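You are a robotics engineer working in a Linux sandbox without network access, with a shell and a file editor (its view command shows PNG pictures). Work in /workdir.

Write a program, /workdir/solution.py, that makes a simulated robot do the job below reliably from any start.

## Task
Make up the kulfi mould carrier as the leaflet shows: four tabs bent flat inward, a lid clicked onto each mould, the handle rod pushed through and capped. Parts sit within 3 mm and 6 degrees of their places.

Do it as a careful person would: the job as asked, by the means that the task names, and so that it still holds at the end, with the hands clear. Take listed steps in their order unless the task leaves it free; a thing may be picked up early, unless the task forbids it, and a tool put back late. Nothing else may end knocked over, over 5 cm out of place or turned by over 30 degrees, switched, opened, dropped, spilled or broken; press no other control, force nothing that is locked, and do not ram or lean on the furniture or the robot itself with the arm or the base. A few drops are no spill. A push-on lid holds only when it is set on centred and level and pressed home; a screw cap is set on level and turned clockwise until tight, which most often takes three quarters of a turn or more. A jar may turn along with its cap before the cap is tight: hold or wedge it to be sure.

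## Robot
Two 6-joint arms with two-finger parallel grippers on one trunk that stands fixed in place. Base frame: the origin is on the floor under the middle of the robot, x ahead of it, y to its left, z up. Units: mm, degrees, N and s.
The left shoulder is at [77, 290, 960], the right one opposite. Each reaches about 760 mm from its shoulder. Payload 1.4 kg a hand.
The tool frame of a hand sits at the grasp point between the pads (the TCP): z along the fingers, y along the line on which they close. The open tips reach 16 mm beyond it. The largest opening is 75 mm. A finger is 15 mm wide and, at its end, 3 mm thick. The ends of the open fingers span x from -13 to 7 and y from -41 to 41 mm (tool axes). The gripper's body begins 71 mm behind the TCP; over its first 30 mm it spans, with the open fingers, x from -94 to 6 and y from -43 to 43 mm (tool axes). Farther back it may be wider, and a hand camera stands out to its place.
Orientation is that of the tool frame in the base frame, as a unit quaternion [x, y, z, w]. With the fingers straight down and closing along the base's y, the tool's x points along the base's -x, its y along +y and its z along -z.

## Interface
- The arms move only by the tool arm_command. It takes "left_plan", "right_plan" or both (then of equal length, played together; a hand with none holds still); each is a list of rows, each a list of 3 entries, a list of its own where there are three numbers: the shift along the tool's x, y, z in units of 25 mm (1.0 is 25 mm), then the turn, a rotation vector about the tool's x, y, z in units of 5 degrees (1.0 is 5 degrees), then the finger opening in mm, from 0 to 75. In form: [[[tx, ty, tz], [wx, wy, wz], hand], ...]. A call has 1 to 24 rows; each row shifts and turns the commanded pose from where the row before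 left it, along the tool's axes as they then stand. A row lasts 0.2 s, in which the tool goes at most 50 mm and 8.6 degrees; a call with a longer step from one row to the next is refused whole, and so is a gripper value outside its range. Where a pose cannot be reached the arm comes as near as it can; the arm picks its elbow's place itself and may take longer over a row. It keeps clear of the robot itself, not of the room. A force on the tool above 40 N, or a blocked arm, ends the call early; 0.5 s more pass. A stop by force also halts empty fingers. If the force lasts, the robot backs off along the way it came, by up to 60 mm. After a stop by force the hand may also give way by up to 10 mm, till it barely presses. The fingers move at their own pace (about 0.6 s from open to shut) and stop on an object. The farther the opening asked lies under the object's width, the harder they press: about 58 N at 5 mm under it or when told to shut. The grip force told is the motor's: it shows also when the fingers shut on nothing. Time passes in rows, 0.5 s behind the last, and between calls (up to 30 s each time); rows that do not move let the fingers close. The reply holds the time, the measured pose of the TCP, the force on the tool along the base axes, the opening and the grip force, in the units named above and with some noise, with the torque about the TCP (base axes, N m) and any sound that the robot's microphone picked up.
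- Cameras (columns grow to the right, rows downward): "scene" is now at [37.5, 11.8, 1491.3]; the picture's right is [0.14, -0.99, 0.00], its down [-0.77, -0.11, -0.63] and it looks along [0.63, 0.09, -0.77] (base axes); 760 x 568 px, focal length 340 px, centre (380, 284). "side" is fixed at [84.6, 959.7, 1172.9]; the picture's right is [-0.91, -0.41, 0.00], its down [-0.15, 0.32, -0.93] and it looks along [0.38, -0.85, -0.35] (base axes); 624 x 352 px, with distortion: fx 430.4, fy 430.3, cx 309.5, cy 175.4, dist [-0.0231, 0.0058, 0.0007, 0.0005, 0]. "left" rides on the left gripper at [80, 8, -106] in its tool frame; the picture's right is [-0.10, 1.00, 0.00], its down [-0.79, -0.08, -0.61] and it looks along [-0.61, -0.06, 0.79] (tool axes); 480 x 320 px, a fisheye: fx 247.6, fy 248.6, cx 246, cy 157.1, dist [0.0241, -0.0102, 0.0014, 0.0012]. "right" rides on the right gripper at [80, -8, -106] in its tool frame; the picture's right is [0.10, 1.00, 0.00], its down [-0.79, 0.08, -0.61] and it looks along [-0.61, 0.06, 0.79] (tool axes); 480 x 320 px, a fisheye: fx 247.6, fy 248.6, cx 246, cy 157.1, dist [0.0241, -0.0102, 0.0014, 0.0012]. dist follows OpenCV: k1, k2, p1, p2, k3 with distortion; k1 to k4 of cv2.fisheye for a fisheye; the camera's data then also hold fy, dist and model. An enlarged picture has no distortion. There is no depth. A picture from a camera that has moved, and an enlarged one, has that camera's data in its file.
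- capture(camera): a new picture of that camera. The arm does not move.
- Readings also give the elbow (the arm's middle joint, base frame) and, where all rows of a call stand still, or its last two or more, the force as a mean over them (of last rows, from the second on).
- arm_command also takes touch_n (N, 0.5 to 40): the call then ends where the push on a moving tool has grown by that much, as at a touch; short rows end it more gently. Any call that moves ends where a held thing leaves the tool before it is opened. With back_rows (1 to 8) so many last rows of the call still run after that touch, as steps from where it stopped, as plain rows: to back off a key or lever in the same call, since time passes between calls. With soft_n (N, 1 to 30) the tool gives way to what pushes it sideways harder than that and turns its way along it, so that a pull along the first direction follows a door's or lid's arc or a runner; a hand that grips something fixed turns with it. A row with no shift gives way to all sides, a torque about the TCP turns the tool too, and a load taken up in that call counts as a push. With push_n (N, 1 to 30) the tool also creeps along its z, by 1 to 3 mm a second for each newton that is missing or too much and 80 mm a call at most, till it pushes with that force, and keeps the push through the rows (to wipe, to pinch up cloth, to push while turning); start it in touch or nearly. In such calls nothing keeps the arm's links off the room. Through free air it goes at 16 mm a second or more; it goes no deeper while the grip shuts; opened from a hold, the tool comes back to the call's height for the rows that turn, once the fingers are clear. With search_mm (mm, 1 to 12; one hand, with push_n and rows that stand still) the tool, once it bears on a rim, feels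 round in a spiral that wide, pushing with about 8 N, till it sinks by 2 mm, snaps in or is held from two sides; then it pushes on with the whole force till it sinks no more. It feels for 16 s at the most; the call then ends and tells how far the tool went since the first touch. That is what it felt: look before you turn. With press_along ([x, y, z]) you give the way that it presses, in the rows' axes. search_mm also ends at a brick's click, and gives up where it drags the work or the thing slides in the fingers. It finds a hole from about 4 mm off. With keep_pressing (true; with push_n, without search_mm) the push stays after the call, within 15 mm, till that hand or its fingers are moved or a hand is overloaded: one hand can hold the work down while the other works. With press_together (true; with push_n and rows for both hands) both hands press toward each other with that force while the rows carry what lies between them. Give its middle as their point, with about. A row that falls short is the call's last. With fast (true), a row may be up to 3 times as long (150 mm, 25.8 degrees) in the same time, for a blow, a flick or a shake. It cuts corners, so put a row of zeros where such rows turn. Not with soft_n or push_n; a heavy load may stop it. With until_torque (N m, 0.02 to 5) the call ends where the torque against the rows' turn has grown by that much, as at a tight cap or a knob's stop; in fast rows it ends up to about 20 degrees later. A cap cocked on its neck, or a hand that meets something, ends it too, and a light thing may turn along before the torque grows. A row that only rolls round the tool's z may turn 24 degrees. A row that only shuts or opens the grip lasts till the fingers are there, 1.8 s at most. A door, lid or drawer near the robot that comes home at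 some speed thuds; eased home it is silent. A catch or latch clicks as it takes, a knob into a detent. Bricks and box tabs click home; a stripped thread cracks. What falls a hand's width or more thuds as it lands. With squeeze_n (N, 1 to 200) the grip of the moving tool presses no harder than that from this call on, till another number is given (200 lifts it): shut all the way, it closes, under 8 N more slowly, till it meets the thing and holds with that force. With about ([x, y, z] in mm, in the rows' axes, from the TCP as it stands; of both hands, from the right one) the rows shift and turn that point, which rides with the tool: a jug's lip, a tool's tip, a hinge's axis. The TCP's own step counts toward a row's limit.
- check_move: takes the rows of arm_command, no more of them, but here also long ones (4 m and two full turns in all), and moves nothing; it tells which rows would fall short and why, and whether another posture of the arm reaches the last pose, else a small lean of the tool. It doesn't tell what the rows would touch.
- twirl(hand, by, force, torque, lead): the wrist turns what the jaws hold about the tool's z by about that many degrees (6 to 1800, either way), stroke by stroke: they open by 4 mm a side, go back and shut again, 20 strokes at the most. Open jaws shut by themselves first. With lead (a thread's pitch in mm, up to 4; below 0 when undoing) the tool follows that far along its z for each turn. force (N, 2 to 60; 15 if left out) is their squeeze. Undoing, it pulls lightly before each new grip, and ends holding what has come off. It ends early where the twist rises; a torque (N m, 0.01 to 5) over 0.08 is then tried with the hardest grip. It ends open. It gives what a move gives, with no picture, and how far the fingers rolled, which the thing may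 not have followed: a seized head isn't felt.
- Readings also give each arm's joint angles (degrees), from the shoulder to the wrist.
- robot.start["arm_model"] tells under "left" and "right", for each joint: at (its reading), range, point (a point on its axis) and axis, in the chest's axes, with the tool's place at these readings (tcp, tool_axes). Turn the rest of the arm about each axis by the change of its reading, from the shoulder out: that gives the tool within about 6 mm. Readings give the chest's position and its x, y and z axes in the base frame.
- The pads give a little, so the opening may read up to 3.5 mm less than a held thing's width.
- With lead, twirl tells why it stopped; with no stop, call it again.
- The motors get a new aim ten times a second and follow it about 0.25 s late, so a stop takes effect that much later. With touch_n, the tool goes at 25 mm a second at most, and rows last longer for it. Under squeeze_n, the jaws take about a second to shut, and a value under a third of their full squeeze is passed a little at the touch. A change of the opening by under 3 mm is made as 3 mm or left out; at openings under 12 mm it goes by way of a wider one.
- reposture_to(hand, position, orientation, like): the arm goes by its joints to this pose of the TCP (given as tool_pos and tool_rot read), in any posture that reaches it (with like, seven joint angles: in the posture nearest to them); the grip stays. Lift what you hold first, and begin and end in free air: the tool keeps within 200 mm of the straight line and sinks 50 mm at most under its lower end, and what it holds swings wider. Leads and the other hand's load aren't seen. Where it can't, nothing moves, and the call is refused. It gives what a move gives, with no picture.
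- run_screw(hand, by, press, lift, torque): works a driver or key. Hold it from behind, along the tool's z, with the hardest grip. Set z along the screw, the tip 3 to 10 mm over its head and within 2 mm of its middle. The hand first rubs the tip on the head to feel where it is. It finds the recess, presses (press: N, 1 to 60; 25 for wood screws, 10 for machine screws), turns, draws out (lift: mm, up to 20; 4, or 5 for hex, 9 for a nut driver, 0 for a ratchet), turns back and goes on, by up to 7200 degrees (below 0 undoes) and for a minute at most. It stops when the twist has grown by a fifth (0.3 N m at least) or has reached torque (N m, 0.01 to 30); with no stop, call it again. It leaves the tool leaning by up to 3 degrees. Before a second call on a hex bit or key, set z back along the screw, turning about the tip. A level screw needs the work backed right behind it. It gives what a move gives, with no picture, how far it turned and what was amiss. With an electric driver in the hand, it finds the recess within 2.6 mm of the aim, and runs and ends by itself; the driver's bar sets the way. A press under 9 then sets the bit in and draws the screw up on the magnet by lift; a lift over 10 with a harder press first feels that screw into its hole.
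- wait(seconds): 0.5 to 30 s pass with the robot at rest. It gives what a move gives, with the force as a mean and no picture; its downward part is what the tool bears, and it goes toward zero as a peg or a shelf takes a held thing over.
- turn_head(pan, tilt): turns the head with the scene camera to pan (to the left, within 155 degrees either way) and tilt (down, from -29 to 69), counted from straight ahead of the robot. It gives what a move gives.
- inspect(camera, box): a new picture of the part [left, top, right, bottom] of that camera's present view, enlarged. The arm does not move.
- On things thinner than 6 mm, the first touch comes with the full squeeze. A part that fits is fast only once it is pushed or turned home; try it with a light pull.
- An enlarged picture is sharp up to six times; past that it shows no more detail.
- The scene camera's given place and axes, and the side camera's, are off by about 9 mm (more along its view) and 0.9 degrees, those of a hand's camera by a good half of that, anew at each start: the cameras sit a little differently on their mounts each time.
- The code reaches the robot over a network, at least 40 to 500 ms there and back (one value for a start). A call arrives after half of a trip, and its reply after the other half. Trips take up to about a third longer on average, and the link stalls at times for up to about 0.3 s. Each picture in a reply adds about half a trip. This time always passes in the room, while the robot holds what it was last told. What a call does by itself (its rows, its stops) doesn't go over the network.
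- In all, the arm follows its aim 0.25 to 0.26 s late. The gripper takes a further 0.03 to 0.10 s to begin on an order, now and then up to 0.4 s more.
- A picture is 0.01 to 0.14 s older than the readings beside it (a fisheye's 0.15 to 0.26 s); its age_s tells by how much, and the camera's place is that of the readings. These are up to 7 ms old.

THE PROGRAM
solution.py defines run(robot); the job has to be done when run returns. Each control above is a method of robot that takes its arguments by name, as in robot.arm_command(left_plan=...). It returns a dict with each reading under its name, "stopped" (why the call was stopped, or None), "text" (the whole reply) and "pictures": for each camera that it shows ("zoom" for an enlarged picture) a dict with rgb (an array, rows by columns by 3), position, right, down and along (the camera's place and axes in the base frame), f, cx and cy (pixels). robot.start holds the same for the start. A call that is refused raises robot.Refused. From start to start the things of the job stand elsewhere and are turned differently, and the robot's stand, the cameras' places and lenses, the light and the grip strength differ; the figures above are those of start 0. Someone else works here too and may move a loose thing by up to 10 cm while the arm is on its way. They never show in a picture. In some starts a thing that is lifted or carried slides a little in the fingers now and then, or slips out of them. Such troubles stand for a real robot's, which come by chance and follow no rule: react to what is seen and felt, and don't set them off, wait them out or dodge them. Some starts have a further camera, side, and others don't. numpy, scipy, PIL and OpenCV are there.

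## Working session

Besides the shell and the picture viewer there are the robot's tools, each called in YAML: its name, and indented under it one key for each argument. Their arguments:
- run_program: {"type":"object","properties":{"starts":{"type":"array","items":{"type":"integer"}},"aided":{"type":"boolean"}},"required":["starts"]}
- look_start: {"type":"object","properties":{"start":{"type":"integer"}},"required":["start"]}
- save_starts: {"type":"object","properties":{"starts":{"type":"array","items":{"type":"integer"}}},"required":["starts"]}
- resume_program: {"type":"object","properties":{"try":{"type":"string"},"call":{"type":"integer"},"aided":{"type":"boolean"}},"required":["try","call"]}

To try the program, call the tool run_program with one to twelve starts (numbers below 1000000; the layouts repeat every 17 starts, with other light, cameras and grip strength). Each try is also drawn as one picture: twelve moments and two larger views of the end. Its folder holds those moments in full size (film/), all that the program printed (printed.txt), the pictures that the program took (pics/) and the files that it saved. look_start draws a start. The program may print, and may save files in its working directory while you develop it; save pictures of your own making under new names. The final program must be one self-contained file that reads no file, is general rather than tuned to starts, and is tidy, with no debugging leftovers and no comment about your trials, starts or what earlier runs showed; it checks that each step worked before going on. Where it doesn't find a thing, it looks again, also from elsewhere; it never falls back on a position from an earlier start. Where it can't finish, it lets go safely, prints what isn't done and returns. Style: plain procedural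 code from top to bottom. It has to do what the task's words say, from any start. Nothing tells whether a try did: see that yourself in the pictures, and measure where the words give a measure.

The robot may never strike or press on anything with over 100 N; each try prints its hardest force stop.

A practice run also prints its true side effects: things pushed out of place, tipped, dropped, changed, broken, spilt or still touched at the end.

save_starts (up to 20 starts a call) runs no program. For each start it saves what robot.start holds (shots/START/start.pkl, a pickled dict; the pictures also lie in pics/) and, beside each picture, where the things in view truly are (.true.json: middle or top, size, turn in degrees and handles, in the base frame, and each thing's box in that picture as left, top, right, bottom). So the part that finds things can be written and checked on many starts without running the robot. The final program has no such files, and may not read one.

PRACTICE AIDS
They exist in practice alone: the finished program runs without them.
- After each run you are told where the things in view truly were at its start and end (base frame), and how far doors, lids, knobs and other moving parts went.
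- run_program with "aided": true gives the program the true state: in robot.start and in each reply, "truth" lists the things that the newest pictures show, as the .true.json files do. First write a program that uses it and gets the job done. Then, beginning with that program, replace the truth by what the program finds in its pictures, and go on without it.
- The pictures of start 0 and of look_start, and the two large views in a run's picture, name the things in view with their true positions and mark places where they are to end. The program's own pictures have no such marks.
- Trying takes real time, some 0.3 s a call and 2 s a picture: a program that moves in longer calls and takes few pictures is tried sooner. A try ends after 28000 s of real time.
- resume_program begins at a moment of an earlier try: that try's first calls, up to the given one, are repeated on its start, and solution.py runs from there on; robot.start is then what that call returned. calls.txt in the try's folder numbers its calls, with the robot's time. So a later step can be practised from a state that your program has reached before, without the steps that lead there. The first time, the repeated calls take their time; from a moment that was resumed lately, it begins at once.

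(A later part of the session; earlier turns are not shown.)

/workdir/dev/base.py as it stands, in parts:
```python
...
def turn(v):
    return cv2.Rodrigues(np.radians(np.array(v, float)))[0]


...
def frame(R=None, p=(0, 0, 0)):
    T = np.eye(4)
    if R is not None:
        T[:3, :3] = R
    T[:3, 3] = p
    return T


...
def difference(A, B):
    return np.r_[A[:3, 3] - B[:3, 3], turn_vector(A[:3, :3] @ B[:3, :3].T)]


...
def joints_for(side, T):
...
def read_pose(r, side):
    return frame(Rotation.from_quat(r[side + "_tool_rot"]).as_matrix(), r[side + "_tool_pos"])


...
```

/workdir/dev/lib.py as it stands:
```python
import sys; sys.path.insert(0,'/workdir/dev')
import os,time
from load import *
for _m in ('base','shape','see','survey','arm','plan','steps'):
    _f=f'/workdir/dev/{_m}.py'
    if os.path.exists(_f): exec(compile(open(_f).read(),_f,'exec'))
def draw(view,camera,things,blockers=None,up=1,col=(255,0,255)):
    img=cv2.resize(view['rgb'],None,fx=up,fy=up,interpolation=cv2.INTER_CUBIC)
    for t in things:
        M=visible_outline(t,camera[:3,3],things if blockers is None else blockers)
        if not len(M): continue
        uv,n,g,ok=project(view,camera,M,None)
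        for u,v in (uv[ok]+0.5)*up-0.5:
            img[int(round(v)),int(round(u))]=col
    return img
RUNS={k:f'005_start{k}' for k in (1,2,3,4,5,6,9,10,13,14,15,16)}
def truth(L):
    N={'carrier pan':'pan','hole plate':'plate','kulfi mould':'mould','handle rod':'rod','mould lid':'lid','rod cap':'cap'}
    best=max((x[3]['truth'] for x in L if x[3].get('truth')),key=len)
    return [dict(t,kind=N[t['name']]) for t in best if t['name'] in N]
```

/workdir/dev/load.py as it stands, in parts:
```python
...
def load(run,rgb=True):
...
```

View /workdir/dev/a.png

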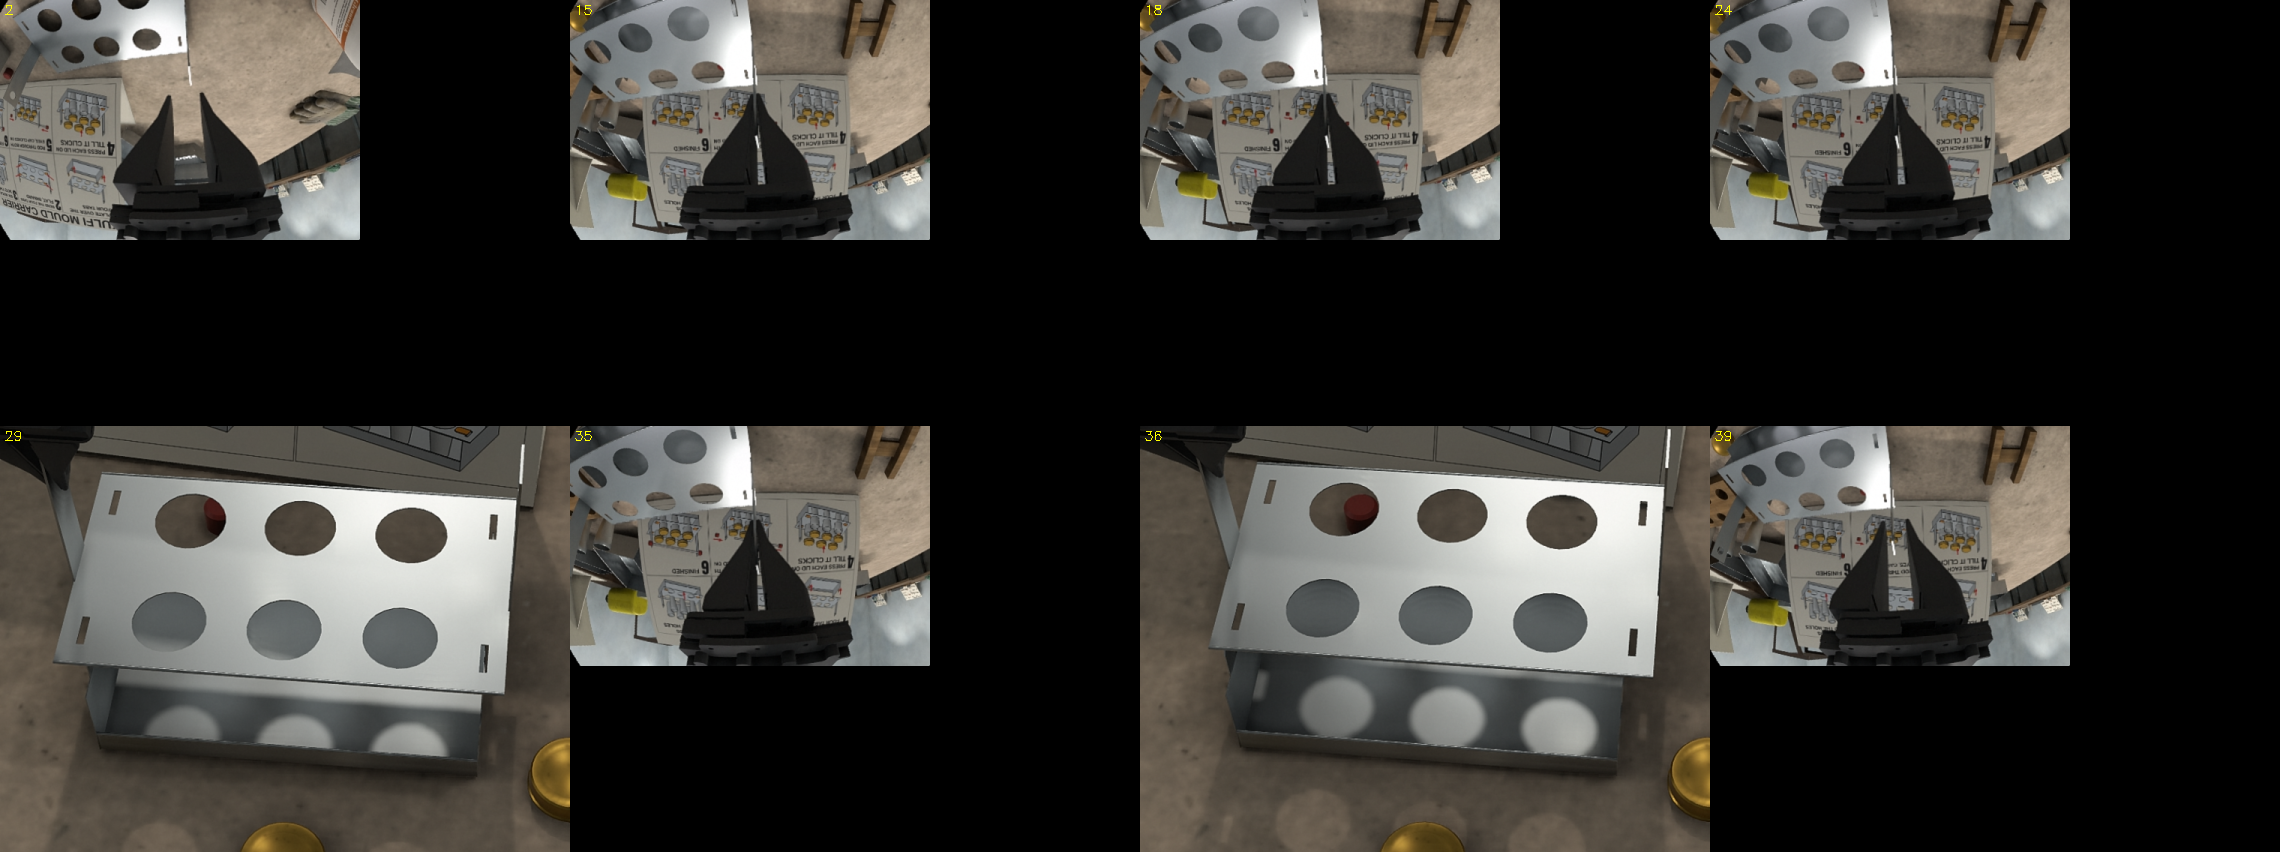

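```bash
cd /workdir/dev && cat > steps_log.py <<'E'
from lib import *
run,s,lo,hi=sys.argv[1],sys.argv[2],int(sys.argv[3]),int(sys.argv[4])
L=load(run,False);prev=read_pose(L[0][3],s)
for n,name,args,r in L:
    if s+'_tool_pos' not in r: continue
    now=read_pose(r,s)
    if name=='arm_command' and s+'_plan' in args and lo<=n<=hi:
        a=prev
        for t,w,g in args[s+'_plan']: a=a@frame(turn(np.array(w)*5),np.array(t)*25)
        q0=joints_for(s,prev)
        print(n,len(args[s+'_plan']),'cmd',difference(a,prev)[:3].round(1),'got',difference(now,prev)[:3].round(1),'qc',(joints_for(s,a)-q0).round(2),'qg',(joints_for(s,now)-q0).round(2),np.round(r[s+'_force']),r['stopped'] or '',*[f'{k}={v}' for k,v in r.items() if 'sound' in k])
    prev=now
E
python steps_log.py 007_start0 left 0 38; python - <<'E'
import sys; sys.path.insert(0,'/workdir/dev')
from load import *
L=load('007_start0',False)
for n,name,a,r in L:
    if r.get('stopped'): print(n,r['text'][:900])
E
```

```text
1 15 cmd [ 65.3 335.9 -61.9] got [ 64.  334.8 -59.6] qc [-34.82  38.47 -46.9   14.61  -0.65 -58.06] qg [-34.93  37.03 -44.73  13.19  -0.98 -57.66] [-10.  -6.  -2.] 
3 4 cmd [ -1.    4.4 -32.1] got [ -2.2   5.5 -29.8] qc [-0.27  1.05  5.41 -6.33  0.56 -0.44] qg [-0.43  0.97  4.99 -5.73  0.58 -0.34] [0. 0. 0.] 
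4 1 cmd [ 2.2 -3.2 -2.3] got [ 1.7 -1.3 -2.4] qc [ 0.43  0.04  0.49 -0.64  0.01 -0.1 ] qg [ 0.22  0.17  0.26 -0.55 -0.03 -0.12] [-0. -0.  0.] 
5 1 cmd [ 0.6 -2.   0.2] got [-0.2 -2.6 -3.9] qc [ 0.22 -0.15  0.23 -0.09  0.01  0.03] qg [ 0.2  -0.07  0.98 -0.72 -0.15 -0.14] [-4. -3. -1.] 
6 1 cmd [0.6 0.5 4. ] got [0.3 0.3 2.4] qc [ 0.02 -0.08 -0.73  0.65  0.16  0.22] qg [ 0.02 -0.02 -0.5   0.46  0.13  0.12] [-9. -6. -1.] 
7 4 cmd [  0.3   0.6 -20.5] got [  2.5   1.7 -15.5] qc [-0.04  0.9   3.12 -4.15  0.03  0.1 ] qg [-0.01  1.02  1.82 -3.24  0.06  0.01] [ 0. -0.  1.] 
8 1 cmd [-2.2 -0.9 -4.9] got [-1.8 -0.9 -6.1] qc [-0.04 -0.12  1.28 -0.9   0.02  0.09] qg [ 0.02 -0.03  1.41 -1.19  0.13  0.1 ] [4. 2. 2.] 
9 1 cmd [-0.9  0.4  1.1] got [-1.  -0.3 -1.2] qc [-0.1  -0.1  -0.1   0.31 -0.04 -0.03] qg [-0.06 -0.15  0.55 -0.33 -0.15 -0.15] [ 2. -0.  0.] 
10 1 cmd [-0.1  1.   2.2] got [-1.4  0.8  0.9] qc [-0.11  0.07 -0.65  0.64 -0.01  0.14] qg [-0.15  0.13 -0.52  0.74  0.1   0.39] [-9. -6. -2.] 
11 2 cmd [0. 0. 0.] got [ 1.1 -0.2  1.6] qc [0. 0. 0. 0. 0. 0.] qg [ 0.05 -0.07 -0.19  0.06 -0.1  -0.03] [-0.  0. -0.] 
12 6 cmd [-0.1 -0.8 50.1] got [-2.  -1.3 43.6] qc [ 0.06 -1.58 -8.65 10.22 -0.01  0.02] qg [ 0.09 -0.9  -8.56 10.41  0.24  0.07] [ 1. -0. -1.] 
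14 15 cmd [  -4.7 -294.5   33.4] got [  -7.1 -291.5   33.6] qc [ 35.98 -19.48  24.51  -5.95  11.68  27.93] qg [ 35.8  -19.69  24.71  -5.53  12.03  27.49] [ 5. -0. -0.] 
16 1 cmd [ 2.7 -3.6 -7. ] got [ 2.1 -3.7 -6.6] qc [ 0.34 -0.12  2.01 -2.98 -0.17  0.28] qg [ 0.48 -0.22  2.07 -2.89  0.14  0.18] [-3.  1. -3.] 
17 1 cmd [ 0.8  2.  -0.5] got [ 0.9  1.9 -0.2] qc [-0.39  0.14 -0.1  -0.06 -0.29  0.12] qg [-0.22 -0.02  0.13 -0.32  0.14  0.21] [ 0. -0. -0.] 
19 1 cmd [ 0.1 -0.2 -9.7] got [ 1.7 -0.7 -5.9] qc [-0.16  0.44  1.54 -1.91 -0.55 -0.16] qg [-0.25  0.42  0.75 -1.37 -0.85  0.04] [-0.  1.  0.] 
20 1 cmd [-1.7 -1.5 -3.8] got [-3.6 -1.1 -6.4] qc [ 0.36  0.06  0.74 -0.52  0.34 -0.23] qg [ 0.23 -0.09  1.51 -0.94  0.06 -0.23] [ 2. -0. -0.] 
21 1 cmd [ 1.8 -0.5  2.5] got [ 2.2 -0.7  4.3] qc [ 0.14  0.17 -0.78  0.45  0.29  0.06] qg [ 0.13  0.02 -0.95  0.58  0.18 -0.04] [-3.  1. -2.] 
22 1 cmd [-0.3  0.2 -1.7] got [ 0.2  0.3 -1.1] qc [ 0.01  0.12  0.18 -0.17  0.11  0.12] qg [-0.04 -0.02  0.31 -0.4  -0.   -0.04] [2. 1. 0.] 
23 1 cmd [-0.6 -0.1 -0.7] got [ 0.  -0.1  0. ] qc [ 0.05  0.15 -0.13  0.27  0.12  0.21] qg [ 0.01  0.   -0.    0.    0.01  0.01] [1. 1. 0.] 
25 1 cmd [-0.3  1.6 -1.4] got [-0.7  0.7 -2.7] qc [-0.18  0.12  0.11 -0.05  0.09  0.09] qg [ 0.11  0.62 -0.48  0.62  0.6   0.36] [3. 0. 1.] 
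26 1 cmd [0.5 1.6 1.3] got [-0.5  1.  -1.9] qc [-0.38 -0.5   0.57 -0.66 -0.54 -0.32] qg [-0.16 -0.29  0.93 -0.91 -0.15 -0.14] [-3.  0. -2.] 
27 1 cmd [0.8 0.6 3.1] got [0.3 1.2 1.1] qc [-0.22 -0.2  -0.36  0.3  -0.39 -0.17] qg [-0.45 -0.06 -0.17  0.17 -0.81 -0.05] [-1. -1. -3.] 
28 1 cmd [ 0.3 -2.5  2. ] got [ 2.1 -1.2  3.1] qc [ 0.48 -0.14 -0.19  0.13  0.43 -0.13] qg [ 0.25 -0.03 -0.56  0.15  0.3  -0.17] [-2.  0. -1.] 
30 3 cmd [-1.7 -1.3 -8. ] got [-2.3 -2.5 -5.5] qc [ 0.22  0.17  1.57 -1.54  0.13  0.1 ] qg [ 0.37 -0.02  1.25 -0.99  0.05  0.01] [ 1.  1. -0.] 
31 3 cmd [ 0.8  3.2 -9.6] got [ 2.4  2.1 -0.7] qc [-0.39  0.53  1.44 -2.01  0.09  0.08] qg [-0.29 -0.19  0.64 -1.26  0.04  0.03] [ 4. -1.  5.] 
32 5 cmd [ -1.5   1.1 -15.9] got [ 0.9 -0.2 -1.6] qc [-0.11  1.14  1.81 -2.18  0.05  0.04] qg [ 0.   -0.35  1.08 -1.46 -0.04 -0.01] [ 0.  0. 12.] 
33 6 cmd [ -2.3   1.2 -20.4] got [ 2.6  0.4 -1.1] qc [-0.1   1.88  1.56 -1.93  0.09  0.07] qg [-0.1  -0.17  0.76 -1.52 -0.06 -0.11] [-10.   1.  12.] 
34 6 cmd [ -4.9   0.8 -23.3] got [ 9.4  0.1 -1.7] qc [-0.01  2.31  1.36 -1.23  0.15  0.22] qg [-0.1   0.57  0.09 -2.55  0.08  0.05] [-4.  1. 20.] 
37 2 cmd [0. 0. 0.] got [ -6.4   1.2 -39.6] qc [0. 0. 0. 0. 0. 0.] qg [-0.02  4.42  1.44 -1.81  0.13 -0.03] [ 1. -1.  1.] stopped in row 2 (left hand): the force on the tool passed its limit at 40 N (the readings are from after the stop); the commanded pose is now the measured one
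38 8 cmd [-9.2 -1.9 75.6] got [-11.7  -2.1  69.3] qc [ 0.38 -5.09 -9.93 15.66  0.13  0.19] qg [ 0.36 -4.36 -9.85 16.09 -0.07  0.32] [ 0.  1. -1.] 
37 time: 116.8
left_tool_pos: [516.1, 263.6, 859.9]
left_tool_rot: [-0.013, 0.978, 0.015, 0.21]
left_force: [1.3, -0.7, 1.1]
left_mean force: [-3.15, 0.45, 13.83]
left_ft_torque: [0.0, 0.0, -0.01]
left_width: 15.4
left_finger_force: 0.1
left_joint angles: [5.5, 32.8, 0.0, 90.7, 32.7, 94.2, 6.2]
left_elbow: [222.0, 284.0, 1182.0]
right_tool_pos: [197.2, -542.9, 1010.0]
right_tool_rot: [0.501, 0.859, -0.051, 0.09]
right_force: [0.2, -0.5, -0.3]
right_mean force: [-0.22, -0.49, -0.16]
right_ft_torque: [0.0, 0.02, -0.04]
right_width: 74.9
right_finger_force: 0.0
right_joint angles: [-60.6, 0.5, 0.0, 96.4, 71.2, 89.8, -0.1]
right_elbow: [70.8, -318.9, 1224.1]
left joints allow a turn about the tool's z of: [130.0, -110.0]
chest position: [0.0, 0.2, 960.1]
chest axes: [[1.0, 0.0, 0.0], [0.0, 1.0, 0.0], [0.0, 0.0, 1.0]]
head pan, tilt: [10.0, 54.9]
stops so far: 1, the hardest at 40 N
stopped in r
```

```bash
cd /workdir; ls -la . dev runs | head -120
```

```text
.:
total 88
drwxr-xr-x  7 agent agent  4096 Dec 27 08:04 .
drwxr-xr-x 22 root  root   4096 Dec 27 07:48 ..
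drwxr-xr-x  2 agent agent  4096 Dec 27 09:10 dev
drwxr-xr-x  2 agent agent  4096 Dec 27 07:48 pics
drwxr-xr-x 21 agent agent  4096 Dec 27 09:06 runs
drwxr-xr-x 19 agent agent  4096 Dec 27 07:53 shots
-rw-r--r--  1 agent agent 53895 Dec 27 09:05 solution.py
drwxr-xr-x  3 agent agent  4096 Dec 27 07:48 start0

dev:
total 5012
drwxr-xr-x 2 agent agent    4096 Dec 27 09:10 .
drwxr-xr-x 7 agent agent    4096 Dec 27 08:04 ..
-rw-r--r-- 1 agent agent 1251327 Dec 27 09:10 a.png
-rw-r--r-- 1 agent agent    6990 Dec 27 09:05 arm.py
-rw-r--r-- 1 agent agent   36303 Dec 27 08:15 armerr.pkl
-rw-r--r-- 1 agent agent  978274 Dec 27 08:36 b.png
-rw-r--r-- 1 agent agent    5268 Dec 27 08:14 ba.py
-rw-r--r-- 1 agent agent    4308 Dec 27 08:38 base.py
-rw-r--r-- 1 agent agent    3992 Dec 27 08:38 base_old.py
-rwxr-xr-x 1 agent agent     233 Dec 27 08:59 build.sh
-rw-r--r-- 1 agent agent 2541788 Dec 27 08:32 c.png
-rw-r--r-- 1 agent agent    1898 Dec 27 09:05 devrun.py
-rw-r--r-- 1 agent agent     966 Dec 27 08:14 dims.pkl
-rw-r--r-- 1 agent agent    1472 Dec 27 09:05 exp.py
-rw-r--r-- 1 agent agent    2587 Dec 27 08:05 exp2.py
-rw-r--r-- 1 agent agent    1579 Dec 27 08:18 exp3.py
-rw-r--r-- 1 agent agent    1826 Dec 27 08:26 exp4.py
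-rw-r--r-- 1 agent agent    4124 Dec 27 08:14 fit0.py
-rw-r--r-- 1 agent agent     849 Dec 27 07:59 kin0.py
-rw-r--r-- 1 agent agent     453 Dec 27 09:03 last.py
-rw-r--r-- 1 agent agent    1017 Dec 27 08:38 lib.py
-rw-r--r-- 1 agent agent    1884 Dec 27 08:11 load.py
-rw-r--r-- 1 agent agent     724 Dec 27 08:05 logw.py
-rw-r--r-- 1 agent agent     669 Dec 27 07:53 mont.py
-rw-r--r-- 1 agent agent    9352 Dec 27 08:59 plan.py
-rw-r--r-- 1 agent agent    9357 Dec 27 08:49 see.py
-rw-r--r-- 1 agent agent    7484 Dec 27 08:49 shape.py
-rw-r--r-- 1 agent agent    8089 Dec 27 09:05 steps.py
-rw-r--r-- 1 agent agent     707 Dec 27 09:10 steps_log.py
-rw-r--r-- 1 agent agent    4221 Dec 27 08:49 survey.py
-rw-r--r-- 1 agent agent    1008 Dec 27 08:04 t1.py
-rw-r--r-- 1 agent agent     916 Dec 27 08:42 t10.py
-rw-r--r-- 1 agent agent     781 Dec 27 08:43 t11.py
-rw-r--r-- 1 agent agent    1825 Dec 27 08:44 t12.py
-rw-r--r-- 1 agent agent     847 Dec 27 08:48 t13.py
-rw-r--r-- 1 agent agent     920 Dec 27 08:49 t14.py
-rw-r--r-- 1 agent agent     633 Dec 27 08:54 t15.py
-rw-r--r-- 1 agent agent     882 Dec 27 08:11 t2.py
-rw-r--r-- 1 agent agent    2012 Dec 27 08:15 t3.py
-rw-r--r-- 1 agent agent    1414 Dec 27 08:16 t4.py
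-rw-r--r-- 1 agent agent     892 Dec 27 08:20 t5.py
-rw-r--r-- 1 agent agent    2786 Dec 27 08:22 t6.py
-rw-r--r-- 1 agent agent     982 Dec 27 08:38 t7.py
-rw-r--r-- 1 agent agent    1458 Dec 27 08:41 t8.py
-rw-r--r-- 1 agent agent    1651 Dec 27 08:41 t9.py
-rw-r--r-- 1 agent agent    1429 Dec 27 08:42 t9b.py
-rw-r--r-- 1 agent agent   40634 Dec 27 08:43 truecam.pkl
-rw-r--r-- 1 agent agent     469 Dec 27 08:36 v1.py
-rw-r--r-- 1 agent agent   56491 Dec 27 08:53 world.pkl

runs:
total 84
drwxr-xr-x 21 agent agent 4096 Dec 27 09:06 .
drwxr-xr-x  7 agent agent 4096 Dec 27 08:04 ..
drwxr-xr-x  4 agent agent 4096 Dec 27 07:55 002_start0
drwxr-xr-x  4 agent agent 4096 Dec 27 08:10 003_start0
drwxr-xr-x  4 agent agent 4096 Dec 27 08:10 003_start17
drwxr-xr-x  4 agent agent 4096 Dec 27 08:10 003_start8
drwxr-xr-x  4 agent agent 4096 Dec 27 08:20 004_start8
drwxr-xr-x  4 agent agent 4096 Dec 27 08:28 005_start1
drwxr-xr-x  4 agent agent 4096 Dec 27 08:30 005_start10
drwxr-xr-x  4 agent agent 4096 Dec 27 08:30 005_start13
drwxr-xr-x  4 agent agent 4096 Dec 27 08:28 005_start14
drwxr-xr-x  4 agent agent 4096 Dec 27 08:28 005_start15
drwxr-xr-x  4 agent agent 4096 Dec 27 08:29 005_start16
drwxr-xr-x  4 agent agent 4096 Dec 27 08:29 005_start2
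drwxr-xr-x  4 agent agent 4096 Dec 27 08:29 005_start3
drwxr-xr-x  4 agent agent 4096 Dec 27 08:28 005_start4
drwxr-xr-x  4 agent agent 4096 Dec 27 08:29 005_start5
drwxr-xr-x  4 agent agent 4096 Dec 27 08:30 005_start6
drwxr-xr-x  4 agent agent 4096 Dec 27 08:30 005_start9
drwxr-xr-x  4 agent agent 4096 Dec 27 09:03 006_start0
drwxr-xr-x  4 agent agent 4096 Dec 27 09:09 007_start0
```

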